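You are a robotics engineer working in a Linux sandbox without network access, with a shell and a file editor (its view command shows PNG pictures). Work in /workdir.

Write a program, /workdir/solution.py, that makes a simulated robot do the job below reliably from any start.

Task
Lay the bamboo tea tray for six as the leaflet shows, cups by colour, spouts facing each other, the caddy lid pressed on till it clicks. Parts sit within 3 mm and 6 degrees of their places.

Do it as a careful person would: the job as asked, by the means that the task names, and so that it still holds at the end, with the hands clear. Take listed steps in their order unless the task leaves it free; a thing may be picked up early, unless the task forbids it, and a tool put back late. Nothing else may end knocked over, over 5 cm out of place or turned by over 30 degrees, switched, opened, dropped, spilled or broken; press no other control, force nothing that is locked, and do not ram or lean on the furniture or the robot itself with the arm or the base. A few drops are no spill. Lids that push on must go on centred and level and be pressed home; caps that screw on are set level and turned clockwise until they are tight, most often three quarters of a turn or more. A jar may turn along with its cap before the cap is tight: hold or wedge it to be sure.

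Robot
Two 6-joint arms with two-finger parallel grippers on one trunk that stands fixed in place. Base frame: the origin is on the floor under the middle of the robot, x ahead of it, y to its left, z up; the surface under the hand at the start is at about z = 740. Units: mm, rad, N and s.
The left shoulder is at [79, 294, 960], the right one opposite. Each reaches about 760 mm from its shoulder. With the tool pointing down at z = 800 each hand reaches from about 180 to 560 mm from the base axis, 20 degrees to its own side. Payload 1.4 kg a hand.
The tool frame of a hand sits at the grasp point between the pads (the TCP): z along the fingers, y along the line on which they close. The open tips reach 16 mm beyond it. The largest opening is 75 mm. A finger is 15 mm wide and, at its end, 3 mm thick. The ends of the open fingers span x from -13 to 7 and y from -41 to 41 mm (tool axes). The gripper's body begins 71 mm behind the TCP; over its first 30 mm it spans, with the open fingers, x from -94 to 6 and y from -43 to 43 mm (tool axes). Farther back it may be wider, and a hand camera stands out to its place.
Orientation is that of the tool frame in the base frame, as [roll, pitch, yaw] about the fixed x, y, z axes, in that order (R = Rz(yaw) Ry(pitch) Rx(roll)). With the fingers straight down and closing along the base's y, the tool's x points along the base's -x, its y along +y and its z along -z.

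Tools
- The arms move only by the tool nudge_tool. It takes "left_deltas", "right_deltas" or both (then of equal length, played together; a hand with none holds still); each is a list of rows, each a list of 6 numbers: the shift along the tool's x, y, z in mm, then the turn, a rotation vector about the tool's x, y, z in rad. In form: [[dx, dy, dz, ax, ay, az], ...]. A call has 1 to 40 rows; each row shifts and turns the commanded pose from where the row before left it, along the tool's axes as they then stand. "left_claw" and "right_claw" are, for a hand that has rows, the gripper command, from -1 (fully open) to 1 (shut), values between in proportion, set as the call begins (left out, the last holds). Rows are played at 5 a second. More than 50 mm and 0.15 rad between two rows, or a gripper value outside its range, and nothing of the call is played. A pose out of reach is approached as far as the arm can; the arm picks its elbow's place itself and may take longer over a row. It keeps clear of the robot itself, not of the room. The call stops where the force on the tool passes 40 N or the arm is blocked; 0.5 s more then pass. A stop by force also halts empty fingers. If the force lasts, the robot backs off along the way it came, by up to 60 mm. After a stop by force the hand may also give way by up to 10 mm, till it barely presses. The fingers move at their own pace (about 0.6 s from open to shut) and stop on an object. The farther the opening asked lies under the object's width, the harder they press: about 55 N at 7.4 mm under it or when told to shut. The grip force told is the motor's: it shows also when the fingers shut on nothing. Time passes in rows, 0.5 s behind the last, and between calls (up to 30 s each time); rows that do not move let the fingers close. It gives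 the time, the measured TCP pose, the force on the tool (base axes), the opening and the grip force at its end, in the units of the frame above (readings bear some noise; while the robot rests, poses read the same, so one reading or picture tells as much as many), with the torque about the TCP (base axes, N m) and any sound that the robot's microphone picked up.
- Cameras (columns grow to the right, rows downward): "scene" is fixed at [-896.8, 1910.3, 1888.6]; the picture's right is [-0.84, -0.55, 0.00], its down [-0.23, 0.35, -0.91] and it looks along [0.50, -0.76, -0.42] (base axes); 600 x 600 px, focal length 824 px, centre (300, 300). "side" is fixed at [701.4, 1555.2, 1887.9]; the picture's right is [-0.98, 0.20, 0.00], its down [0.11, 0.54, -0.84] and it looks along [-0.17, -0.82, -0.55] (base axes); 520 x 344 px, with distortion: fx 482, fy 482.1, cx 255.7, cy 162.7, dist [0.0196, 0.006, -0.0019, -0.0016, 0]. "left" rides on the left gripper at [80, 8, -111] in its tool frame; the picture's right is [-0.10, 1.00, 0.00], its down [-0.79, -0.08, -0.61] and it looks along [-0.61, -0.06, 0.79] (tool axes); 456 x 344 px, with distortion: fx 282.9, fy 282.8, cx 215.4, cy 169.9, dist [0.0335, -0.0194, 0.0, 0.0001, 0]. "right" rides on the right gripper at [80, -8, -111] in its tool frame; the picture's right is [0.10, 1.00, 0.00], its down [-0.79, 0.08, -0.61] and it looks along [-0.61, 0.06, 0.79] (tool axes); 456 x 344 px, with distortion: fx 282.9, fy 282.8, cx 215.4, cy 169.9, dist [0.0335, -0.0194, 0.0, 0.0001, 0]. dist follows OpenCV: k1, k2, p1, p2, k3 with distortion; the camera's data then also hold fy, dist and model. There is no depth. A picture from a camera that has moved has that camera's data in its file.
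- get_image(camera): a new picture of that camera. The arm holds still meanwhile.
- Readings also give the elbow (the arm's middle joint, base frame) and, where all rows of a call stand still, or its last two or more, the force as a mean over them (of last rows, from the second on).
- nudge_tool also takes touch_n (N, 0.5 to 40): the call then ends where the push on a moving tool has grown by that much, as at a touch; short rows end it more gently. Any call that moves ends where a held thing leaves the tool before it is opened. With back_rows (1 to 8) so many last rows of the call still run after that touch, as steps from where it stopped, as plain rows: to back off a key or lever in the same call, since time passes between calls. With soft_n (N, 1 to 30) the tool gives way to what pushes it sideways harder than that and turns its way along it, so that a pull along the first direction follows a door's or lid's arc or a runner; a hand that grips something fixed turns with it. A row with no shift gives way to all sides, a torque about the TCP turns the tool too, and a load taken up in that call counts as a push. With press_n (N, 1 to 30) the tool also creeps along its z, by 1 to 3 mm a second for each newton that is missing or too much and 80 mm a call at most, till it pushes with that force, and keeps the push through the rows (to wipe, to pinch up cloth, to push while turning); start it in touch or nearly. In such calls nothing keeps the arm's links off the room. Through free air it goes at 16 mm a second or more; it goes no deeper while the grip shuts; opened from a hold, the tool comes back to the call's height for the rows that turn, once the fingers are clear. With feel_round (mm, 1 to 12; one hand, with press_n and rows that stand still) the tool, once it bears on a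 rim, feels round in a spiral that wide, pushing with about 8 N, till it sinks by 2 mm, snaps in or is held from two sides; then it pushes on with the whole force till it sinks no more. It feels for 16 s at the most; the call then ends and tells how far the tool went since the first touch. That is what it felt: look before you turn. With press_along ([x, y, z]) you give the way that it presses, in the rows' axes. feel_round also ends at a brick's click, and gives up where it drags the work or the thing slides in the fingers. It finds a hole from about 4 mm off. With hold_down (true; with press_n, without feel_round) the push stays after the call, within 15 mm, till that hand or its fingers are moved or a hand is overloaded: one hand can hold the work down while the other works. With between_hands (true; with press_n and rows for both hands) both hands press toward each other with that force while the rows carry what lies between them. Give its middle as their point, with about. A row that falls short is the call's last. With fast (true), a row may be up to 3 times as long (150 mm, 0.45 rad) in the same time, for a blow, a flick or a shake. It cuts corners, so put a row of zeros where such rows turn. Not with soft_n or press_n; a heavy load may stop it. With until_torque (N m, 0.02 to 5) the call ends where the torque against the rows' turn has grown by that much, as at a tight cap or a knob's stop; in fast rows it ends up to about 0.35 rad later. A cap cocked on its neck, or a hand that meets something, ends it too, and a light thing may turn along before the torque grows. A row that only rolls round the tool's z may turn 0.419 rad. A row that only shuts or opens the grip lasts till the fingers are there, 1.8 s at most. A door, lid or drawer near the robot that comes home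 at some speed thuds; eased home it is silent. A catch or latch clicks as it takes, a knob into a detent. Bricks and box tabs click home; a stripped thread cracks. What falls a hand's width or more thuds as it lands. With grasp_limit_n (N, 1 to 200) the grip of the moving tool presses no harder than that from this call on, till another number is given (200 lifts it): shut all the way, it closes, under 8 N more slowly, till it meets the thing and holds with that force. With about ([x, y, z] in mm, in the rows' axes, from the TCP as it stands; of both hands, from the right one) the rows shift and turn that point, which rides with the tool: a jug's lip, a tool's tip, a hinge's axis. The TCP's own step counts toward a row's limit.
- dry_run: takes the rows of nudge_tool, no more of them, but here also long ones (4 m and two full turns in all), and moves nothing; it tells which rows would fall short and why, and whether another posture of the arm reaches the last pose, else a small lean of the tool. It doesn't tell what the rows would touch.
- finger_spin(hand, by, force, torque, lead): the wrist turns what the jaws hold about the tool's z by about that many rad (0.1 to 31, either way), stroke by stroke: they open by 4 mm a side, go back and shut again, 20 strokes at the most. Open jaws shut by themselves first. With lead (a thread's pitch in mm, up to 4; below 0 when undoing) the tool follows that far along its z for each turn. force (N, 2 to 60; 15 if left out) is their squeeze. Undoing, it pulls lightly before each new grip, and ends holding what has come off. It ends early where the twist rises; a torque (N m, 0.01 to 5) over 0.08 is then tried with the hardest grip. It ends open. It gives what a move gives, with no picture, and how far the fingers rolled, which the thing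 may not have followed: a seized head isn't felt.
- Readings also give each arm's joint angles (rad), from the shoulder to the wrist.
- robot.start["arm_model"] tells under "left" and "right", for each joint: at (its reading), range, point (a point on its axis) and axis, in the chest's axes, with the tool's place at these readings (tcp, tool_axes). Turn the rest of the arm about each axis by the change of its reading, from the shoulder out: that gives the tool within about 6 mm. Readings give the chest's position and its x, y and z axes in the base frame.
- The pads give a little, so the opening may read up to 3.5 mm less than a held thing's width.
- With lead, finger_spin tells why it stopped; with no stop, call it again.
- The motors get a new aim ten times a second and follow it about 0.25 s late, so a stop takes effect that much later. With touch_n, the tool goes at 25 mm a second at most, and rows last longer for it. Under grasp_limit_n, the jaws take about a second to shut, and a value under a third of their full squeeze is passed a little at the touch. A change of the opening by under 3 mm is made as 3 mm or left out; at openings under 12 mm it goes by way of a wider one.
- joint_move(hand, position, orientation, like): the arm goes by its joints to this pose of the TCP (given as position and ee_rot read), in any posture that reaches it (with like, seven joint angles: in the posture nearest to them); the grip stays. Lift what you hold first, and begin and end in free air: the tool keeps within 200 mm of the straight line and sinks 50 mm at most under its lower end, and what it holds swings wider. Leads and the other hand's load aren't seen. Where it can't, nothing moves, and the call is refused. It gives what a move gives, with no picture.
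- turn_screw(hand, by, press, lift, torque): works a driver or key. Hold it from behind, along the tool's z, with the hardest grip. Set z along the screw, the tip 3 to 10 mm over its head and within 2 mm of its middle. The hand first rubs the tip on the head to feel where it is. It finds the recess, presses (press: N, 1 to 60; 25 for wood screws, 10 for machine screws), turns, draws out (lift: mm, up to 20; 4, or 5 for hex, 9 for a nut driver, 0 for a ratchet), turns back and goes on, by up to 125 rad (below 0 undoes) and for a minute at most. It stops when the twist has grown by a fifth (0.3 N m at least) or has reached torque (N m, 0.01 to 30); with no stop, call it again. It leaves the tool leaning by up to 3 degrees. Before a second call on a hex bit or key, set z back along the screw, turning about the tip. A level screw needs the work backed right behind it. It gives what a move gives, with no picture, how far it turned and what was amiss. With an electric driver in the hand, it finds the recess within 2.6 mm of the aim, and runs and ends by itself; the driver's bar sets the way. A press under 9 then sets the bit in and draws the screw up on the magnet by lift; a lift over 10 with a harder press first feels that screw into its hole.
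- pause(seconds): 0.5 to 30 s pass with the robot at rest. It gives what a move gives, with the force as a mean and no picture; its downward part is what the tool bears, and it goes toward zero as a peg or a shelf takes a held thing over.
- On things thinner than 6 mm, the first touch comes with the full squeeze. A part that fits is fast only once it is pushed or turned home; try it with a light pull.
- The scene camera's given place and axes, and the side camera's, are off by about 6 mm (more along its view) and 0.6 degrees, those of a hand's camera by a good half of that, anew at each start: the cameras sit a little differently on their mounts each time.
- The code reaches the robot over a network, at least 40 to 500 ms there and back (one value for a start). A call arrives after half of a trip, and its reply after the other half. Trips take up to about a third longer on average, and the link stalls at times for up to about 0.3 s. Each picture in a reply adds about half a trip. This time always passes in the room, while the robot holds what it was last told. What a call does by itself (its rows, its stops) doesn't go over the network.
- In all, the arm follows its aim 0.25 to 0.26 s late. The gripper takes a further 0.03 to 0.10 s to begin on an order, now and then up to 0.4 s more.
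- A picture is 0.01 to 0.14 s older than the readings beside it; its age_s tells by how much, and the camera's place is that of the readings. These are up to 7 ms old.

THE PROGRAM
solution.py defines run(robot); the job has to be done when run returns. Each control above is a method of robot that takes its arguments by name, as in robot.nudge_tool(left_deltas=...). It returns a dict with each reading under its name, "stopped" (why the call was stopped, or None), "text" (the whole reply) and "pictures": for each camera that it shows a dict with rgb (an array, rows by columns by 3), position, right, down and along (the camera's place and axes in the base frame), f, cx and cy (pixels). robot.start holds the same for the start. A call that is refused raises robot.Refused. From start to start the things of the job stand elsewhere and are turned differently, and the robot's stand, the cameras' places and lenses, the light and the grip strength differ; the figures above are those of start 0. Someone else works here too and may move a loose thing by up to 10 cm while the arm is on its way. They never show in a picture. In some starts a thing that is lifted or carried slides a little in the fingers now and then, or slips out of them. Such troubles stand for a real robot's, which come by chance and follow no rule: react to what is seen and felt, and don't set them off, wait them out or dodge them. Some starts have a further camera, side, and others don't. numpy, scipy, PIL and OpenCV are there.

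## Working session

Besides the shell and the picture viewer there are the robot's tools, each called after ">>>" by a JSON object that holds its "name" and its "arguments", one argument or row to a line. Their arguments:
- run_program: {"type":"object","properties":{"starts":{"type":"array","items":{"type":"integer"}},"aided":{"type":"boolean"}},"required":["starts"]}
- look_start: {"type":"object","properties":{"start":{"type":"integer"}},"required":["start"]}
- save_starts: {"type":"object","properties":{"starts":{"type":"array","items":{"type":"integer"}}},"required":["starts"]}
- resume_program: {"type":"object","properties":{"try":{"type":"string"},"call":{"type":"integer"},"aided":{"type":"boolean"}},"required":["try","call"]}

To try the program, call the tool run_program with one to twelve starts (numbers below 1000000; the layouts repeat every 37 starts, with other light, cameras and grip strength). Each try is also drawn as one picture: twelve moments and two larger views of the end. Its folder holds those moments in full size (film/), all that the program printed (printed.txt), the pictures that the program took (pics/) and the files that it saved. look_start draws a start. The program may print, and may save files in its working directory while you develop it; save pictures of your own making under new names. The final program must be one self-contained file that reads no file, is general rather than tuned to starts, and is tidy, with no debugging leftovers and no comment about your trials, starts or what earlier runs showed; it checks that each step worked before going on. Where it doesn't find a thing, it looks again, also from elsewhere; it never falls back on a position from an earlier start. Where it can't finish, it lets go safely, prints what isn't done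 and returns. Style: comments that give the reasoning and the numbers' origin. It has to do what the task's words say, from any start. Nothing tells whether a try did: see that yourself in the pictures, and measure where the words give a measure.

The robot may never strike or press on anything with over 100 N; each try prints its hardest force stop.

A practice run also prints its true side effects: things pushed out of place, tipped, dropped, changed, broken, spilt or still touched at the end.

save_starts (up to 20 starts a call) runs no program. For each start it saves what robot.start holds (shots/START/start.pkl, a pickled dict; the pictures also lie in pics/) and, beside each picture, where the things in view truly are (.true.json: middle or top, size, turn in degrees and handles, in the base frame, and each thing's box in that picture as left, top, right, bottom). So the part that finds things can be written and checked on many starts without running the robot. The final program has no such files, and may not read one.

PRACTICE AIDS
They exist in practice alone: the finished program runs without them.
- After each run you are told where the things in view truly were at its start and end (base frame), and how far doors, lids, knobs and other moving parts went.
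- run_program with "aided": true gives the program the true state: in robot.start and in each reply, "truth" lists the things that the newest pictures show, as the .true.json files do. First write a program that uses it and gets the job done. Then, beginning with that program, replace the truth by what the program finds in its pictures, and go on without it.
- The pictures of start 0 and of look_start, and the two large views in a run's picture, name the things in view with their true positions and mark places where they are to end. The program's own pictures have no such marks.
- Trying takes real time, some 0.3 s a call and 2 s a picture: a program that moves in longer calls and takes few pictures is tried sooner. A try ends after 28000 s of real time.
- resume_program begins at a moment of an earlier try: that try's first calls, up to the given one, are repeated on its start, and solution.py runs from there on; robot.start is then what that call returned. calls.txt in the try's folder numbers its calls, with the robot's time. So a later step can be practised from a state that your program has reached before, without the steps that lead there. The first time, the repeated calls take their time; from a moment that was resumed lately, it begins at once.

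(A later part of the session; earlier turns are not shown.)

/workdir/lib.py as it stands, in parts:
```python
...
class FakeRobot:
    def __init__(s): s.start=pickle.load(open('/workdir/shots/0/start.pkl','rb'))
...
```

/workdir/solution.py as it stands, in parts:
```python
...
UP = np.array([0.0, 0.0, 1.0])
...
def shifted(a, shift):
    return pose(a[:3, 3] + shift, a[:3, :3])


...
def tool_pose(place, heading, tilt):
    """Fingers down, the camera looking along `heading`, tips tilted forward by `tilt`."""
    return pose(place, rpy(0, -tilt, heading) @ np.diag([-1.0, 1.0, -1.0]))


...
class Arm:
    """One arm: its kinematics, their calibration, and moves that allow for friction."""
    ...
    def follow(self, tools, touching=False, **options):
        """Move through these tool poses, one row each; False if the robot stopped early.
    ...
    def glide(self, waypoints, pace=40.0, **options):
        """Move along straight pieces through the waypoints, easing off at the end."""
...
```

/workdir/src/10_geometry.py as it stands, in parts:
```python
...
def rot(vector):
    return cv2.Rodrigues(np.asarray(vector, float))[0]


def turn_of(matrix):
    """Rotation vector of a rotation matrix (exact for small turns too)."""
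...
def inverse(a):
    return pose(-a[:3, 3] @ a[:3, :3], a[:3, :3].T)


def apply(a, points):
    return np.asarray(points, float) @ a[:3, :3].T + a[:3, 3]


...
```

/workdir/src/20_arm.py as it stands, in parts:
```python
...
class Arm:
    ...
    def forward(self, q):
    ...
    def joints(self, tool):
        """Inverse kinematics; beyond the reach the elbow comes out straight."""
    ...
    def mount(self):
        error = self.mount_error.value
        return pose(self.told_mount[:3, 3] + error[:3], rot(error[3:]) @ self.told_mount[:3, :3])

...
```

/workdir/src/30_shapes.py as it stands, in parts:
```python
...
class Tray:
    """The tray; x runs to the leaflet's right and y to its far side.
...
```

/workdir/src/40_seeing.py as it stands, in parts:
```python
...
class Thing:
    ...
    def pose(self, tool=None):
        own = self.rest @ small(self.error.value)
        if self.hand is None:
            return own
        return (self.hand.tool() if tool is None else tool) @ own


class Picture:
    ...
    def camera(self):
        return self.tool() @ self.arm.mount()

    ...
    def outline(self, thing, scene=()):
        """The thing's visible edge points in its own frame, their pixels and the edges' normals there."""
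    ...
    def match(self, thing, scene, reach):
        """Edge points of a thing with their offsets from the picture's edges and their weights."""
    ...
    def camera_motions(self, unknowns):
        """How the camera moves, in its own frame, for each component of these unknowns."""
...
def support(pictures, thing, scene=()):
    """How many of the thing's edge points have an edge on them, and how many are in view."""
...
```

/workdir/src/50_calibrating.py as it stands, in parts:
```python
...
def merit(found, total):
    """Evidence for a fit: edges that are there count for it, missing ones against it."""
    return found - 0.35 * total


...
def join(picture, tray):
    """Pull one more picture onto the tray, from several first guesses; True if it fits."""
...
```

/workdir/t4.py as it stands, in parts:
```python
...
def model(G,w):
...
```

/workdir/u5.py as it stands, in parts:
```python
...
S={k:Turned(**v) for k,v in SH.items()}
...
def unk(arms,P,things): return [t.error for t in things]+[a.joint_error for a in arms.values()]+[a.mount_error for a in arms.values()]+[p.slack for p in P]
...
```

View /workdir/v/a.png

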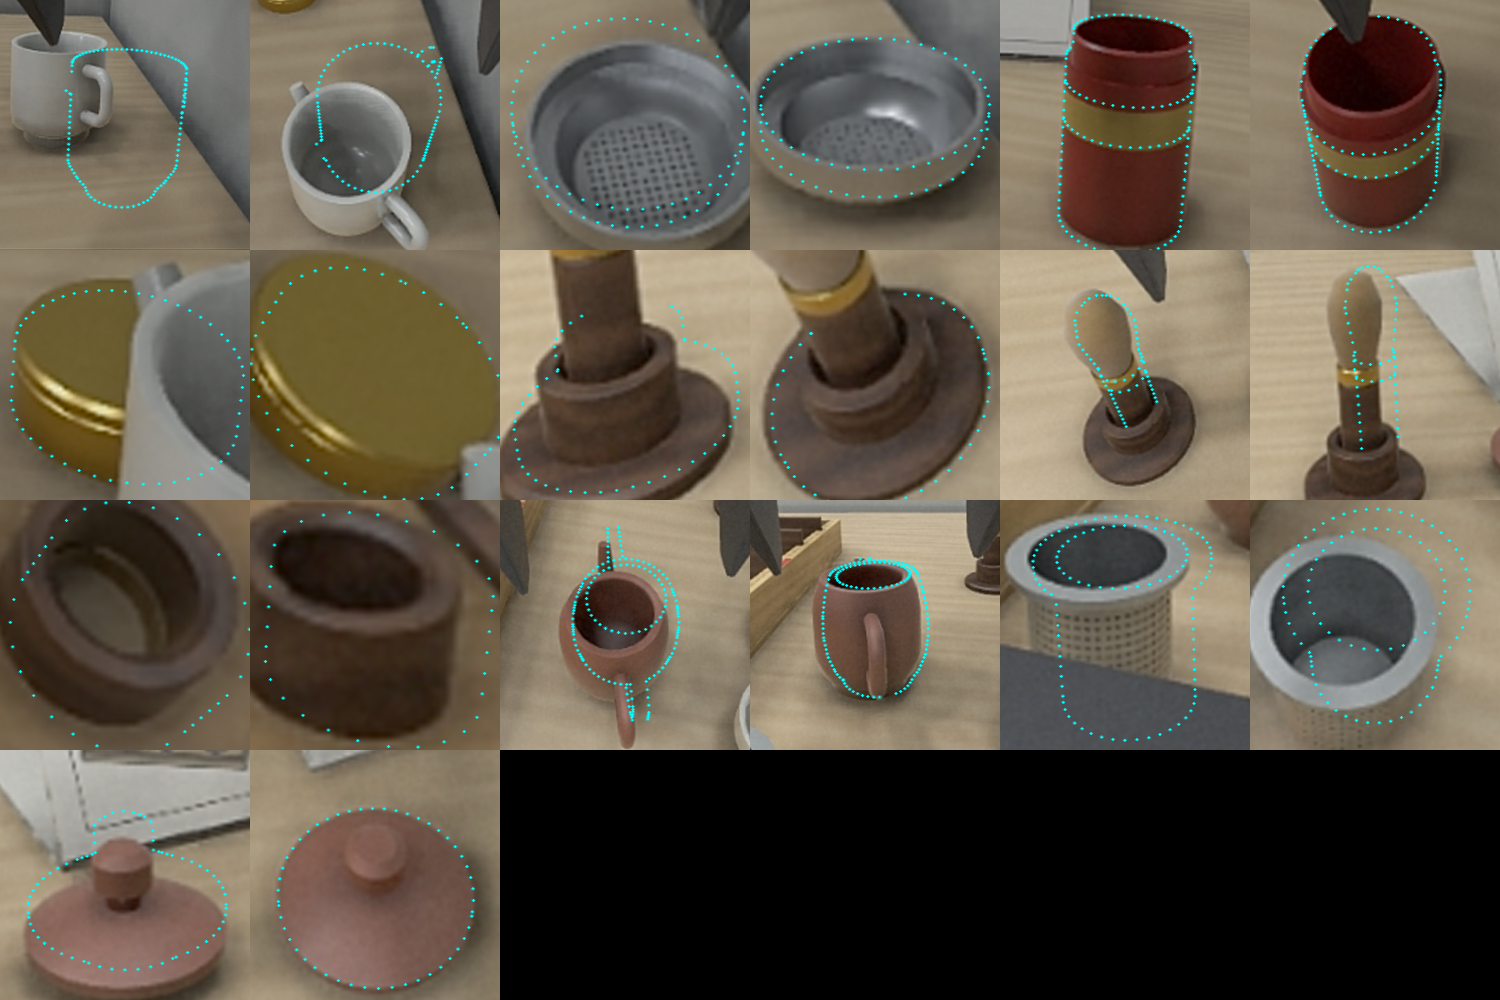

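```bash
cd /workdir && cat > bundle.py <<'EOF'
# development: bundle fit with shape parameters
from u5 import *
import copy
TN=['RIM_WIDTH','RIM','DECK','FLOOR','SKIRT']
def getp(sh):
    if isinstance(sh,Tray): return np.r_[[getattr(Tray,n) for n in TN],Tray.RECESSES.ravel(),Tray.HALF]
    return np.r_[sh.profile.ravel(),*[t.ravel() for t in sh.tubes]]
def setp(sh,v):
    if isinstance(sh,Tray):
        for n,x in zip(TN,v): setattr(Tray,n,float(x))
        Tray.RECESSES=v[5:32].reshape(-1,3).copy();Tray.HALF=v[32:].copy();return
    n=sh.profile.size;tb=[];k=n
    for t in sh.tubes: tb.append(v[k:k+t.size].reshape(-1,3));k+=t.size
    sh.__init__(v[:n].reshape(-1,2),sh.marks,tb)
def seg(pl,x):
    a=pl[:-1];d=np.diff(pl,axis=0);t=np.clip(((x[:,None]-a)*d).sum(2)/(d*d).sum(1),0,1)
    e=np.linalg.norm(a+t[...,None]*d-x[:,None],axis=2);j=e.argmin(1);i=np.arange(len(x));return j,t[i,j],e[i,j]
def shape_jac(sh,pts,slope,eye):
    v=getp(sh);J=np.zeros((len(pts),len(v)));i=np.arange(len(pts))
    if isinstance(sh,Tray):
        for k,n in enumerate(TN[1:]): J[:,1+k]=slope[:,2]*(abs(pts[:,2]-v[1+k])<1e-6)
        d=np.linalg.norm(pts[:,None,:2]-Tray.RECESSES[:,:2],axis=2);j=abs(d-Tray.RECESSES[:,2]).argmin(1);on=abs(d[i,j]-Tray.RECESSES[j,2])<1e-6
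        e=(pts[:,:2]-Tray.RECESSES[j,:2])/d[i,j][:,None]
        J[i,5+3*j]=slope[:,0]*on;J[i,6+3*j]=slope[:,1]*on;J[i,7+3*j]=(slope[:,:2]*e).sum(1)*on
        for ax in(0,1):
            o=abs(abs(pts[:,ax])-Tray.HALF[ax])<1e-6;n=abs(abs(pts[:,ax])-Tray.HALF[ax]+Tray.RIM_WIDTH)<1e-6;g=slope[:,ax]*np.sign(pts[:,ax])
            J[:,32+ax]=g*(o|n);J[:,0]-=g*n
        return J
    r=np.hypot(pts[:,0],pts[:,1]);j,t,e=seg(sh.profile,np.c_[r,pts[:,2]]);on=e<1e-5
    gr=(slope[:,:2]*pts[:,:2]).sum(1)/np.maximum(r,1e-6)
    for jj,w in((j,1-t),(j+1,t)): J[i,2*jj]+=gr*w*on;J[i,2*jj+1]+=slope[:,2]*w*on
    k=sh.profile.size
    for tb in sh.tubes:
        j,t,e=seg(np.c_[tb[:,0],0*tb[:,0],tb[:,1]],pts);c=tb[j]+t[:,None]*(tb[j+1]-tb[j]);m=~on&(abs(e-c[:,2])<.3)
        out=(pts-np.c_[c[:,0],0*t,c[:,1]])/c[:,2:]
        for jj,w in((j,1-t),(j+1,t)):
            J[i,k+3*jj]+=slope[:,0]*w*m;J[i,k+3*jj+1]+=slope[:,2]*w*m;J[i,k+3*jj+2]+=(slope*out).sum(1)*w*m
        k+=tb.size
    return J
def bundle(D,shapes,prior,reach,use=None,stats=None):
    """shapes: list; prior(shape)->(H,b) on its parameters"""
    ne=np.cumsum([len(getp(s)) for s in shapes]);NS=ne[-1] if len(ne) else 0
    def sslot(sh):
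        for s,e in zip(shapes,ne):
            if s is sh or(isinstance(s,Tray) and isinstance(sh,Tray)): return slice(e-len(getp(s)),e)
    HS=np.zeros((NS,NS));bS=np.zeros(NS);back=[];scale=max(.5,reach/4)
    for s in shapes: H,b=prior(s);HS[sslot(s),sslot(s)]+=H;bS[sslot(s)]+=b
    for key,(arms,P,al) in D.items():
        U=unk(arms,P,al);ends=NS+np.cumsum([len(u.value) for u in U]);slots={u:slice(e-len(u.value),e) for u,e in zip(U,ends)}
        st=np.r_[np.zeros(NS),np.concatenate([u.spread for u in U])**-2.];N=np.diag(st);pull=st*np.r_[np.zeros(NS),np.concatenate([u.mean-u.value for u in U])]
        for p in P:
            tool=p.tool();view=inverse(p.camera());mo=p.camera_motions(slots);p.info=np.zeros((6,6))
            for t in al+[p.fingers]:
                if use and t is not p.fingers and not use(t): continue
                pts,nr,off,w=p.match(t,al,reach)
                if len(pts)<4: continue
                th=view@t.pose(tool);seen=apply(th,pts);sl=nr*p.focal/seen[:,2:];sl=np.c_[sl,-(sl*seen[:,:2]).sum(1)/seen[:,2]]
                bc=-np.c_[sl,np.cross(seen,sl)];B=[(slots[u],bc@m) for u,m in mo.items() if t.hand is None or u is p.arm.mount_error]
                sl=sl@th[:3,:3]
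                if t.error in slots: B.append((slots[t.error],np.c_[sl@rot(t.error.value[3:]).T,np.cross(pts,sl)]))
                if sslot(t.shape) is not None: B.append((sslot(t.shape),shape_jac(t.shape,pts,sl,None)))
                if stats is not None and t is not p.fingers: stats.append((t,pts,off*seen[:,2]/283,w,inverse(th)[:3,3],sl))
                w=w/(1+(off/scale)**2)**2/(1.5*scale)**2
                if t is not p.fingers: p.info+=(bc.T*w)@bc
                for a,A in B:
                    pull[a]+=A.T@(w*off)
                    for b,Bm in B: N[a,b]+=(A.T*w)@Bm
        K=np.linalg.solve(N[NS:,NS:],np.c_[N[NS:,:NS],pull[NS:]]);HS+=N[:NS,:NS]-N[:NS,NS:]@K[:,:-1];bS+=pull[:NS]-N[:NS,NS:]@K[:,-1];back.append((U,slots,K))
    x=np.linalg.solve(HS,bS) if NS else np.zeros(0)
    for s in shapes: setp(s,getp(s)+x[sslot(s)])
    for U,slots,K in back:
        y=np.r_[x,K[:,-1]-K[:,:-1]@x]
        for u in U: u.value=u.value+y[slots[u]]
def lock(p,al):
    """multi-start a picture's slack onto the things"""
    if sum(len(p.outline(t,al)[0]) for t in al)<30: return
    v0=p.slack.value.copy();sp=p.slack.spread;p.slack.spread=np.full(6,.012);tr=[]
    for g in np.vstack([np.zeros(6),.015*np.eye(6)[[0,2]],-.015*np.eye(6)[[0,2]]]):
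        p.slack.value=v0+g;fit([p],al,[p.slack],(16,12,8,5,3));f,n=np.sum([support([p],t) for t in al],0);tr.append((merit(f,n),p.slack.value))
        if f>.66*n: break
    p.slack.value=max(tr,key=lambda t:t[0])[1];p.slack.spread=sp
def save(D,name): pickle.dump((D,S,getp(Tray())),open(name,'wb'))
def load(name):
    D,S2,tp=pickle.load(open(name,'rb'));S.update(S2);setp(Tray(),tp);return D
EOF
cat > u7.py <<'EOF'
from bundle import *
D=pickle.load(open('d1.pkl','rb'))
for s,(arms,P,al) in D.items():
    for t in al[1:]: t.shape=S[t.kind]
    for p in P: p.slack.spread=np.full(6,.012)
for p in D[0][1][28:]: lock(p,D[0][2])
shapes=[Tray(),S['cup'],S['stand'],S['infuser'],S['lid']];P0={id(s):getp(s) for s in shapes}
def prior(s):
    v=getp(s);w=np.full(len(v),1.)
    if not isinstance(s,Tray): w[[0,1,3,-2]]=1e6
    return np.diag(w+3),w*(P0[id(s)]-v)
for r in(6,4,3,3,2,2):
    bundle(D,shapes,prior,r,use=lambda t:t.name!='pot');print(getp(shapes[0])[:5],Tray.HALF)
print(Tray.RECESSES)
for s in shapes[1:]: print(s.profile.round(1).tolist())
save(D,'d3.pkl')
EOF
time python3 u7.py
```

```text
[ 6.4  24.63 22.36 16.76 19.1 ] [150.15 138.18]
[ 6.26 24.7  22.06 16.37 18.04] [150.07 138.08]
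[ 6.17 24.82 22.01 16.28 17.8 ] [150.02 138.03]
[ 6.14 24.81 21.95 16.2  17.65] [150.01 138.01]
[ 6.11 24.9  21.99 16.24 17.69] [149.99 138.  ]
[ 6.1  24.9  21.97 16.22 17.66] [149.98 138.  ]
[[-83.96  81.94  22.42]
 [ 29.97  81.96  19.45]
 [114.93 102.01  22.45]
 [-91.96 -15.07  18.46]
 [ -0.03 -14.98  18.4 ]
 [ 91.93 -15.05  18.48]
 [-91.98 -97.03  18.44]
 [ -0.02 -96.93  18.42]
 [ 91.92 -96.94  18.43]]
[[0.0, -0.0], [11.5, -0.0], [12.7, 7.0], [18.6, 9.8], [22.5, 14.1], [23.8, 32.8], [24.9, 35.6], [23.7, 36.8], [22.3, 36.0], [21.0, 16.0], [14.0, 11.0], [0.0, 10.0]]
[[-0.0, 0.0], [16.8, -0.0], [16.5, 7.0], [27.8, 7.8], [28.0, 15.9], [14.8, 15.4], [14.0, 12.0], [0.0, 12.0]]
[[-0.0, 0.0], [18.7, 0.0], [19.9, 42.0], [23.5, 42.7], [24.5, 44.3], [18.4, 44.3], [18.0, 1.0], [0.0, 1.0]]
[[-0.0, 0.0], [14.4, 0.0], [16.5, 7.0], [25.1, 9.7], [25.0, 9.7], [17.1, 14.2], [4.5, 17.0], [4.6, 19.8], [7.4, 21.5], [7.3, 28.3], [4.9, 30.8], [0.0, 31.0]]
real	0m56.610s
user	1m2.687s
sys	0m1.766s
```

```bash
cd /workdir && cat > u8.py <<'EOF'
from bundle import *
D=load('d3.pkl')
for s in(0,):
    arms,P,al=D[s]
    for h,a in arms.items():
      rows=[]
      for p in P:
        if p.arm is not a: continue
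        C=np.linalg.inv(p.info+np.eye(6)*1e-6);sd=np.sqrt(np.trace(C[:3,:3]))
        if sd>1.2: continue
        R=a.forward(p.q);T=p.tool()
        rows.append(np.r_[p.q,T[:3,3]-R[:3,3],turn_of(R[:3,:3].T@T[:3,:3])*57.3,(a.joints(T)-p.q)*57.3,sd])
      rows.sort(key=lambda r:r[0])
      print(h)
      for r in rows: print(' '.join('%5.2f'%x for x in r[:6]),'|',' '.join('%5.1f'%x for x in r[6:9]),'|',' '.join('%5.2f'%x for x in r[9:12]),'|',' '.join('%5.2f'%x for x in r[12:18]),'|%.1f'%r[18])
EOF
time python3 u8.py
```

```text
left
-0.88  0.35  1.70  0.70  0.40 -0.69 |   0.5   8.4  -7.5 | -1.38  1.87 -0.03 |  1.00  0.93 -0.10  1.30 -0.50  0.00 |0.6
-0.86  0.62  1.46  0.61  0.40 -0.69 |  -0.5   7.6  -8.2 | -1.20  1.90  0.26 |  0.73  0.98 -0.35  1.51 -0.58  0.04 |0.7
-0.77  0.48  1.62  0.66 -0.13  0.33 |   0.7  10.5  -5.7 |  0.82  2.19 -1.53 |  1.28  1.02 -0.67  2.17 -0.52 -0.01 |0.5
-0.75  0.44  1.55  0.97  0.09 -0.44 |  -0.1   8.1  -3.7 | -0.97  2.10 -1.04 |  1.00  1.01 -0.63  1.85 -0.19 -0.25 |0.5
-0.74  0.29  1.76  0.67  0.07 -0.17 |  -1.5   7.2  -6.0 | -0.30  2.31 -0.67 |  0.82  0.95 -0.36  1.69 -0.43 -0.08 |0.6
-0.72  0.27  2.02  0.41  0.25 -0.49 |   0.0   7.9  -6.2 | -0.88  2.11 -0.48 |  1.21  1.13 -0.55  1.50 -0.71  0.10 |0.4
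-0.71  0.50  1.39  1.07  0.14 -0.65 |  -1.3   5.8  -3.3 | -1.21  1.86 -0.74 |  0.66  1.05 -0.88  1.99 -0.29 -0.38 |0.7
-0.66  0.48  1.55  0.56 -0.21  0.29 |  -0.8   9.6  -8.1 |  0.79  2.29 -1.52 |  1.10  1.07 -0.57  2.18 -0.64 -0.03 |0.8
-0.64  0.62  1.45  0.61  0.25 -0.48 |  -0.3   8.0  -6.5 | -0.77  2.16 -0.48 |  1.00  1.11 -0.93  1.94 -0.74 -0.10 |0.8
-0.64  0.72  1.08  0.83 -0.25  0.43 |  -1.0  10.3  -7.2 |  0.96  2.07 -1.74 |  1.01  0.97 -0.75  2.38 -0.50 -0.21 |1.0
-0.64  0.51  1.67  0.61  0.21 -0.48 |  -1.4   5.9  -5.3 | -0.81  2.07 -0.47 |  0.74  1.18 -0.93  1.86 -0.47 -0.23 |0.4
-0.60  0.96  0.69  1.20 -0.21  0.65 |  -1.3  10.6  -5.0 |  1.23  1.69 -1.89 |  1.00  1.21 -1.41  2.53 -0.22 -0.47 |0.8
-0.57  0.15  2.12  0.32 -0.51  0.66 |  -1.5   7.5  -6.4 |  1.44  1.55 -2.05 |  1.13  1.31 -0.91  2.57 -0.74  0.26 |0.6
-0.51  0.67  1.26  1.07  0.03 -0.13 |  -1.1   5.4  -1.8 | -0.15  1.95 -1.23 |  0.70  1.24 -1.52  2.21 -0.19 -0.59 |0.7
-0.29  0.43  1.72  0.87  0.01 -0.01 |  -1.0   4.2  -0.0 |  0.36  1.75 -1.57 |  0.93  1.12 -1.51  2.13 -0.48 -0.66 |0.6
-0.29 -0.16  2.67 -0.10 -0.01  0.00 |  -1.6   2.3  -6.0 |  0.57  1.92 -1.04 |  1.09  1.64 -0.75  1.05 -1.29 -0.17 |0.4
-0.14  0.42  2.00 -0.00 -0.00  0.00 |  -1.8   2.5  -6.2 |  0.59  1.98 -1.11 |  0.71  1.19 -1.27  2.06 -1.05 -0.55 |1.2
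-0.01  0.33  1.87  0.83 -0.01  0.00 |  -0.8  -0.7   0.7 |  0.81  1.73 -1.30 |  0.43  1.32 -1.82  2.23 -0.85 -0.84 |0.8
-0.01 -0.32  2.77 -0.05 -0.00  0.00 |  -0.6  -0.3  -5.5 |  0.85  1.90 -1.38 |  0.98  2.18 -0.95  0.67 -1.52 -0.63 |0.5
 0.24 -0.09  2.63 -0.14  0.00 -0.01 |   0.5  -3.6  -5.9 |  1.21  1.78 -1.35 |  0.23  1.88 -1.03  0.92 -1.39 -1.15 |0.6
 0.45 -0.64  2.89  0.19 -0.00  0.01 |   0.1  -5.4  -4.4 |  1.35  1.96 -1.63 |  0.13  2.18 -0.60  0.38 -1.45 -1.50 |0.8
right
 0.02  0.41  1.78  0.86 -0.00  0.00 |   0.3  -0.7   0.8 |  1.96  0.44  2.09 |  0.53  0.44 -0.77  0.83 -2.00  2.62 |0.7
 0.03 -0.27  2.73 -0.07 -0.01  0.00 |   0.4  -1.7  -0.8 |  1.58  0.55  2.29 |  0.31  0.59 -0.54  0.55 -1.78  2.53 |0.6
 0.57  0.57  1.27  1.06 -0.08  0.35 |  -0.9   0.7  -0.6 |  2.16 -0.28  1.72 |  0.79  0.38 -0.50  0.74 -2.30  2.54 |0.9
 0.58  0.83  1.11  1.13  0.00 -0.01 |  -0.6   0.3   0.3 |  2.34  0.41  1.86 |  0.72  0.45 -0.81  0.82 -2.39  2.59 |0.7
 0.59  0.24  2.05  0.33  0.30 -0.50 |  -0.5  -1.6  -1.6 |  1.55  1.66  2.03 |  0.66  0.34 -0.51  0.79 -2.47  2.41 |0.4
 0.68  0.78  0.97  1.27  0.00  0.05 |  -0.4  -1.0  -0.1 |  2.39  0.33  1.96 |  0.58  0.34 -0.55  0.71 -2.43  2.55 |0.8
 0.68  0.41  1.56  0.98  0.04 -0.25 |   0.8  -3.2  -0.1 |  2.27  1.14  2.15 |  0.39  0.36 -0.44  0.67 -2.55  2.52 |0.6
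 0.68  0.38  1.83  0.67 -0.08  0.27 |   0.3  -1.0  -0.3 |  2.16 -0.05  1.67 |  0.59  0.36 -0.47  0.73 -2.24  2.31 |0.4
 0.69  0.80  1.10  0.77 -0.04  0.07 |  -0.2  -1.6  -1.5 |  2.09  0.48  1.97 |  0.37  0.46 -0.63  0.85 -2.21  2.35 |1.0
 0.75  0.63  1.31  0.74  0.24 -0.45 |  -1.5  -1.3  -2.3 |  1.69  1.73  1.99 |  0.67  0.46 -0.60  0.90 -2.55  2.41 |0.6
 0.77  0.57  1.39  0.56 -0.01  0.01 |   0.3  -2.7  -2.0 |  2.19  0.68  2.06 |  0.33  0.31 -0.31  0.74 -2.36  2.35 |1.1
 0.79  0.37  1.84  0.33 -0.10  0.16 |   1.1  -2.7  -1.3 |  2.06  0.26  1.92 |  0.22  0.28 -0.27  0.64 -2.11  2.18 |0.7
 0.79  0.29  2.08  0.27 -0.20  0.35 |   1.6  -2.6  -0.3 |  2.09 -0.19  1.86 |  0.25  0.28 -0.36  0.72 -2.14  2.21 |0.3
 0.79  0.52  1.54  0.75  0.10 -0.31 |   1.1  -3.8  -1.0 |  2.15  1.34  2.13 |  0.29  0.32 -0.37  0.70 -2.54  2.35 |0.5
 0.92  0.48  1.66  0.50 -0.32  0.50 |   0.9  -1.9  -1.1 |  2.00 -0.48  1.64 |  0.36  0.35 -0.24  0.60 -2.15  2.18 |0.6
real	0m0.981s
user	0m0.406s
sys	0m0.660s
```

```bash
cd /workdir && cat > kin.py <<'EOF'
from bundle import *
def adj(T):
    R,p=T[:3,:3],T[:3,3];K=np.array([[0,-p[2],p[1]],[p[2],0,-p[0]],[-p[1],p[0],0]]);return np.block([[R,K@R],[0*R,R]])
def tw(T): return np.r_[T[:3,3],turn_of(T[:3,:3])]
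def frames(a,q):
    az,sh,el,pi_,sd,ro=q;Rz=rot([0,0,az]);F={}
    F['base']=pose(a.base);F['az']=pose(a.base,Rz);up=np.pi/2-sh;fo=up-el+.24;t=np.pi-sh-el-pi_
    p=a.base+Rz@[20,0,0];F['upper']=pose(p,Rz@rot([0,-up,0]));p=p+F['upper'][:3,0]*264;F['fore']=pose(p,Rz@rot([0,-fo,0]));p=p+F['fore'][:3,0]*252.2
    F['wr']=pose(p,Rz@rot([0,-t,0]));F['tool']=a.forward(q);return F
def feats(a,q,lead):
    T=a.forward(q);J=np.array([tw(inverse(T)@a.forward(q+np.eye(6)[i]*1e-6))/1e-6 for i in range(6)]).T;f={}
    for i in range(6):
        f['off%d'%i]=J[:,i]*.01;f['lin%d'%i]=J[:,i]*.01*(q[i]-[0,.4,1.7,.7,0,0][i]);f['back%d'%i]=J[:,i]*.01*(np.sign(lead[i]) if lead is not None else 0)
        f['sin2_%d'%i]=J[:,i]*.01*np.sin(2*q[i]);f['cos2_%d'%i]=J[:,i]*.01*np.cos(2*q[i])
    fo=np.sin(q[1]+q[2]-.24);ha=np.sin(q[1]+q[2]+q[3])
    for i,l in enumerate([np.sin(q[1])+.6*fo+.2*ha-1,fo+.3*ha-1,ha-.3,np.sin(q[4])]): f['sag%d'%(i+1)]=J[:,i+1]*.01*l
    for n,F in frames(a,q).items():
        A=adj(inverse(T)@F)
        for i,c in enumerate(['x','y','z','rx','ry','rz']): f[n+'_'+c]=A[:,i]*(1 if i<3 else .01)
    return f,J
def gather(D):
    G=[]
    for s,(arms,P,al) in D.items():
        for h,a in arms.items():
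            g=[]
            for p in P:
                if p.arm is not a or np.trace(p.info[:3,:3])<5: continue
                A=adj(inverse(a.mount()));I=A.T@p.info@A;y=tw(inverse(a.forward(p.q))@p.tool())
                f,J=feats(a,p.q,getattr(p,'log',{}).get('lead'));g.append((y,np.linalg.inv(I+np.diag([1e-3]*3+[1]*3)),f,J))
            G.append(((s,h),g))
    return G
def ard(G,names,it=150,show=True,wn=None):
    mu=np.zeros(len(names));var=np.ones(len(names));wn=np.full(6,.002)**2
    X=[(np.concatenate([o[0] for o in g]),np.vstack([np.array([o[2][n] for n in names]).T for o in g]),g) for _,g in G]
    from scipy.linalg import block_diag
    for _ in range(it):
        ll=0;num=0;den=0;Hm=np.eye(len(names))*.3;bm=-mu*.3;wnn=0;wd=0;M=[]
        for y,F,g in X:
            C=block_diag(*[o[1]+(o[3]*wn)@o[3].T for o in g])+(F*var)@F.T;Ci=np.linalg.inv(C);r=y-F@mu;al=Ci@r
            ll-=.5*(r@al+np.linalg.slogdet(C)[1]);num+=(F.T@al)**2;den+=np.einsum('ij,ik,kj->j',F,Ci,F,optimize=True);Hm+=F.T@Ci@F;bm+=F.T@al
            M.append(mu+var*(F.T@al))
            for k,o in enumerate(g):
                s=slice(6*k,6*k+6);wnn+=(o[3].T@al[s])**2;wd+=np.diag(o[3].T@Ci[s,s]@o[3])
        var=var*np.clip(num/(den+1e-12),.3,3)**.7+1e-9;wn=wn*(wnn/wd)**.7+1e-12;mu=mu+np.linalg.solve(Hm,bm)
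    print('ll %.1f'%ll,'white',np.sqrt(wn)*57.3)
    if show: print('  '+'  '.join('%s %.2f±%.2f'%(n,m,v**.5) for n,m,v in zip(names,mu,var) if v>.03**2 or abs(m)>.1))
    return np.array(M)
if __name__=='__main__':
    D=load('d3.pkl');G=gather(D);al=list(G[0][1][0][2]);R=lambda *pre:[n for n in al if n.startswith(pre)]
    for pre in(('off','sag'),('off','sag','tool'),('off','sag','base'),('off','sag','lin'),('off','sag','tool','base'),('off','sag','tool','back')):
        print(pre);ard(G,R(*pre),40)
    ard(G,al,80)
EOF
time OMP_NUM_THREADS=1 python3 kin.py
```

```text
('off', 'sag')
ll 2209.1 white [0.36 0.17 0.15 0.2  0.33 0.36]
  off0 0.07±1.02  off1 0.18±2.81  off2 -0.27±3.13  off3 0.82±3.81  off4 0.37±2.25  off5 0.00±4.13  sag1 0.14±1.97  sag2 3.98±3.32  sag3 0.48±1.13  sag4 0.17±0.00
('off', 'sag', 'tool')
ll 2247.2 white [0.35 0.17 0.16 0.18 0.32 0.35]
  off0 0.00±0.99  off1 0.19±2.62  off2 -0.60±2.82  off3 1.36±3.73  off4 0.52±2.24  off5 -0.04±4.12  sag1 0.09±1.86  sag2 4.48±2.96  sag3 0.97±1.21  sag4 -0.39±0.00  tool_x -0.33±0.97  tool_z 0.96±1.14  tool_rx 0.19±0.21  tool_ry -0.23±0.02
('off', 'sag', 'base')
ll 3027.2 white [0.18 0.05 0.04 0.07 0.14 0.15]
  off0 -0.01±0.45  off1 0.67±0.70  off2 -0.16±0.29  off3 1.62±3.24  off4 0.39±2.20  off5 -0.10±4.39  sag1 0.52±0.37  sag2 3.20±1.59  sag3 1.20±0.30  sag4 -0.73±0.27  base_x 1.40±7.44  base_y -0.10±1.65  base_z -2.64±1.00  base_rx 0.03±0.29  base_ry -1.44±0.55  base_rz -0.01±0.45
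('off', 'sag', 'lin')
ll 2308.0 white [0.17 0.17 0.15 0.2  0.32 0.36]
  off0 0.02±0.98  lin0 -0.66±1.55  off1 0.20±2.81  lin1 -0.96±0.09  off2 -0.25±3.12  lin2 0.15±0.24  off3 0.74±3.83  lin3 0.71±0.05  off4 0.38±2.26  off5 -0.01±4.13  sag1 1.21±1.92  sag2 3.89±3.35  sag3 1.62±1.18
('off', 'sag', 'tool', 'base')
ll 3111.8 white [0.18 0.05 0.03 0.06 0.1  0.16]
  off0 -0.02±0.45  off1 0.81±0.78  off2 -0.28±0.40  off3 2.00±3.32  off4 0.44±2.20  off5 -0.05±4.40  sag1 0.53±0.39  sag2 1.95±1.18  sag3 1.61±0.57  sag4 -2.07±0.15  base_x 1.61±7.56  base_y -0.12±1.69  base_z -3.80±1.00  base_rx 0.03±0.26  base_ry -1.50±0.61  base_rz -0.02±0.45  tool_x -0.26±0.02  tool_z -1.01±0.06  tool_ry -0.38±0.17  tool_rz -0.07±0.05
('off', 'sag', 'tool', 'back')
ll 2332.6 white [0.24 0.12 0.15 0.16 0.32 0.28]
  off0 0.01±1.04  back0 -0.30±0.45  off1 0.23±2.76  back1 0.14±0.24  off2 -0.94±3.01  back2 -0.02±0.15  off3 1.55±3.76  off4 0.51±2.25  back4 0.13±0.00  off5 -0.03±4.10  back5 -0.15±0.39  sag1 -0.28±1.69  sag2 5.61±2.66  sag3 0.79±1.17  sag4 -0.90±0.11  tool_x 0.10±0.40  tool_y -0.00±0.11  tool_z 1.56±1.44  tool_rx 0.19±0.18  tool_ry -0.21±0.14  tool_rz -0.03±0.44
ll 3269.4 white [0.1  0.04 0.02 0.05 0.12 0.11]
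  off0 0.04±0.38  lin0 -0.02±0.04  back0 -0.29±0.00  sin2_0 -0.13±0.08  cos2_0 -0.05±0.08  off1 0.19±0.28  lin1 -0.52±0.08  back1 -0.05±0.03  sin2_1 0.70±0.00  cos2_1 -0.29±0.16  off2 -0.15±0.09  lin2 -0.58±0.04  sin2_2 -0.20±0.01  cos2_2 0.11±0.02  off3 0.84±2.38  lin3 -0.24±0.00  sin2_3 0.18±0.00  off4 0.65±2.18  lin4 0.56±0.00  sin2_4 -1.22±0.00  cos2_4 -0.26±0.00  off5 -0.13±4.40  back5 -0.16±0.01  sag1 -0.71±0.05  sag2 0.16±0.26  sag3 1.31±0.32  sag4 0.26±0.00  base_x 1.10±7.88  base_y -0.08±1.72  base_z -1.61±0.75  base_rx 0.05±0.30  base_ry -1.55±0.58  base_rz 0.04±0.38  az_x 1.23±0.05  az_y -0.51±0.36  az_z -1.61±0.75  az_rx -0.75±0.24  az_ry 0.51±0.46  az_rz 0.04±0.38  upper_x 0.18±0.71  upper_y -0.51±0.36  upper_z -0.13±0.23  upper_ry 0.19±0.28  upper_rz -0.04±0.09  fore_x 0.09±0.64  fore_y -0.51±0.36  fore_z 0.39±0.86  fore_rx 0.43±0.00  fore_ry -0.15±0.09  wr_x -1.65±0.00  wr_y -0.51±0.36  wr_z 1.11±0.00  wr_rx 0.27±0.00  wr_ry 0.84±2.38  wr_rz -0.30±0.00  tool_x 0.06±0.14  tool_z 0.00±0.49  tool_rx 0.01±0.04  tool_ry -0.28±0.14  tool_rz -0.15±0.01
real	0m10.055s
user	0m8.887s
sys	0m0.988s
```

```bash
cd /workdir
cat > e5.py <<'EOF'
import pickle
def run(robot):
    arms=[Arm(robot,'left'),Arm(robot,'right')];log=[]
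    def park(a): return tool_pose((270,330*a.sign,950),0,0.1)
    arms[1].glide([park(arms[1])]);a=arms[0]
    def snap(tag):
        r=robot.get_image(camera=a.name);log.append(dict(h=a.name,pic=r['pictures'][a.name],w=a.width,q=a.q,lead=a.lead,tag=tag))
    for (x,y,z),hd,t in (((300,140,965),-0.55,0.05),((340,-30,900),-0.25,0.3),((440,130,920),-1.3,0.1)):
        a.glide([tool_pose((x,y,z),hd,t)]);snap('sv')
    g=tool_pose((440,0,850),-0.67,0.2);a.glide([g]);snap('go');q0=a.joints(g)
    for j,st in((0,.0025),(4,.005),(5,.006),(3,.005)):
        for k in (1,2,3,4,3,2,1,0,-1,-2,-3,-4,-3,-2,-1,0)[::1 if j==0 else 2]:
            a.follow([a.forward(q0+np.eye(6)[j]*st*k)]);snap('j%d'%j)
    for dz in (20,-20,-40,-20,-40,-30,0):
        a.glide([shifted(g,UP*dz)],pace=10);snap('z')
    for dy,pace in ((60,40),(-60,40),(60,10),(-60,10)):
        a.glide([shifted(g,[.6*dy,.8*dy,0])]);a.glide([g],pace=pace);snap('big')
    pickle.dump(log,open('log.pkl','wb'))
EOF
cat src/10_*.py src/20_*.py e5.py > solution.py
```

```text
(no output)
```

>>> {"name": "run_program", "arguments": {
  "starts": [0,2]
}}

```text
start 0: the program ran to its end; ended at 90 s after 115 calls; force stops 0; side effects: none; picture: runs/009_start0/film.png
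truly, at the start (base frame, mm): bamboo tea tray middle [410.0, -7.0, 759.0], turned -93.0 degrees; cup stand middle [296.0, 208.0, 748.0], turned 172.0 degrees; green tea cup middle [410.0, -292.0, 758.0], turned 169.0 degrees; cup stand middle [292.0, -222.0, 748.0], turned -31.0 degrees; white tea cup middle [395.0, 297.0, 758.0], turned -95.0 degrees; cup stand middle [409.0, 195.0, 748.0], turned -91.0 degrees; blue tea cup middle [500.0, -293.0, 758.0], turned -90.0 degrees; cup stand middle [397.0, -211.0, 748.0], turned -91.0 degrees; blue tea cup middle [465.0, 278.0, 758.0], turned -85.0 degrees; cup stand middle [491.0, 198.0, 748.0], turned -86.0 degrees; green tea cup middle [328.0, -315.0, 758.0], turned 147.0 degrees; cup stand middle [490.0, -218.0, 748.0], turned -94.0 degrees; white tea cup middle [287.0, 294.0, 758.0], turned -109.0 degrees; clay teapot middle [425.0, 388.0, 771.0], turned 16.0 degrees; tea infuser middle [308.0, 416.0, 762.0], turned -95.0 degrees; teapot lid middle [581.0, 226.0, 755.0], turned -87.0 degrees
truly, at the end (base frame, mm): bamboo tea tray middle [410.0, -7.0, 759.0], turned -93.0 degrees; cup stand middle [296.0, 208.0, 748.0], turned 172.0 degrees; green tea cup middle [410.0, -292.0, 758.0], turned 169.0 degrees; cup stand middle [292.0, -222.0, 748.0], turned -31.0 degrees; white tea cup middle [395.0, 297.0, 758.0], turned -95.0 degrees; cup stand middle [409.0, 195.0, 748.0], turned -91.0 degrees; blue tea cup middle [500.0, -293.0, 758.0], turned -90.0 degrees; cup stand middle [397.0, -211.0, 748.0], turned -91.0 degrees; blue tea cup middle [465.0, 278.0, 758.0], turned -85.0 degrees; cup stand middle [491.0, 198.0, 748.0], turned -86.0 degrees; green tea cup middle [328.0, -315.0, 758.0], turned 147.0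 degrees; cup stand middle [490.0, -218.0, 748.0], turned -94.0 degrees; white tea cup middle [287.0, 294.0, 758.0], turned -109.0 degrees; clay teapot middle [425.0, 388.0, 771.0], turned 16.0 degrees; tea infuser middle [308.0, 416.0, 762.0], turned -95.0 degrees; teapot lid middle [581.0, 226.0, 755.0], turned -87.0 degrees

start 2: the program ran to its end; ended at 116 s after 115 calls; force stops 0; side effects: none; picture: runs/009_start2/film.png
truly, at the start (base frame, mm): bamboo tea tray middle [452.0, -16.0, 759.0], turned -89.0 degrees; cup stand middle [387.0, 189.0, 748.0], turned -106.0 degrees; green tea cup middle [408.0, -306.0, 758.0], turned -157.0 degrees; cup stand middle [389.0, -222.0, 748.0], turned -65.0 degrees; white tea cup middle [445.0, 297.0, 758.0], turned 36.0 degrees; cup stand middle [689.0, 294.0, 748.0], turned 114.0 degrees; blue tea cup middle [484.0, -326.0, 758.0], turned -90.0 degrees; cup stand middle [569.0, -388.0, 748.0], turned 152.0 degrees; blue tea cup middle [529.0, 415.0, 758.0], turned -50.0 degrees; cup stand middle [490.0, 203.0, 748.0], turned -80.0 degrees; green tea cup middle [286.0, -237.0, 758.0], turned -59.0 degrees; cup stand middle [497.0, -226.0, 748.0], turned -100.0 degrees; white tea cup middle [293.0, 303.0, 758.0], turned -117.0 degrees; clay teapot middle [392.0, 383.0, 771.0], turned 0.0 degrees; tea infuser middle [290.0, 402.0, 762.0], turned -35.0 degrees; teapot lid middle [585.0, 200.0, 755.0], turned 10.0 degrees
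truly, at the end (base frame, mm): bamboo tea tray middle [384.0, -14.0, 759.0], turned -82.0 degrees; cup stand middle [387.0, 189.0, 748.0], turned -106.0 degrees; green tea cup middle [408.0, -306.0, 758.0], turned -157.0 degrees; cup stand middle [389.0, -222.0, 748.0], turned -65.0 degrees; white tea cup middle [445.0, 297.0, 758.0], turned 36.0 degrees; cup stand middle [689.0, 294.0, 748.0], turned 114.0 degrees; blue tea cup middle [484.0, -326.0, 758.0], turned -90.0 degrees; cup stand middle [569.0, -388.0, 748.0], turned 152.0 degrees; blue tea cup middle [529.0, 415.0, 758.0], turned -50.0 degrees; cup stand middle [490.0, 203.0, 748.0], turned -80.0 degrees; green tea cup middle [286.0, -237.0, 758.0], turned -59.0 degrees; cup stand middle [497.0, -226.0, 748.0], turned -100.0 degrees; white tea cup middle [293.0, 303.0, 758.0], turned -117.0 degrees; clay teapot middle [392.0, 383.0, 771.0], turned 0.0 degrees; tea infuser middle [290.0, 402.0, 762.0], turned -35.0 degrees; teapot lid middle [585.0, 200.0, 755.0], turned 10.0 degrees
```

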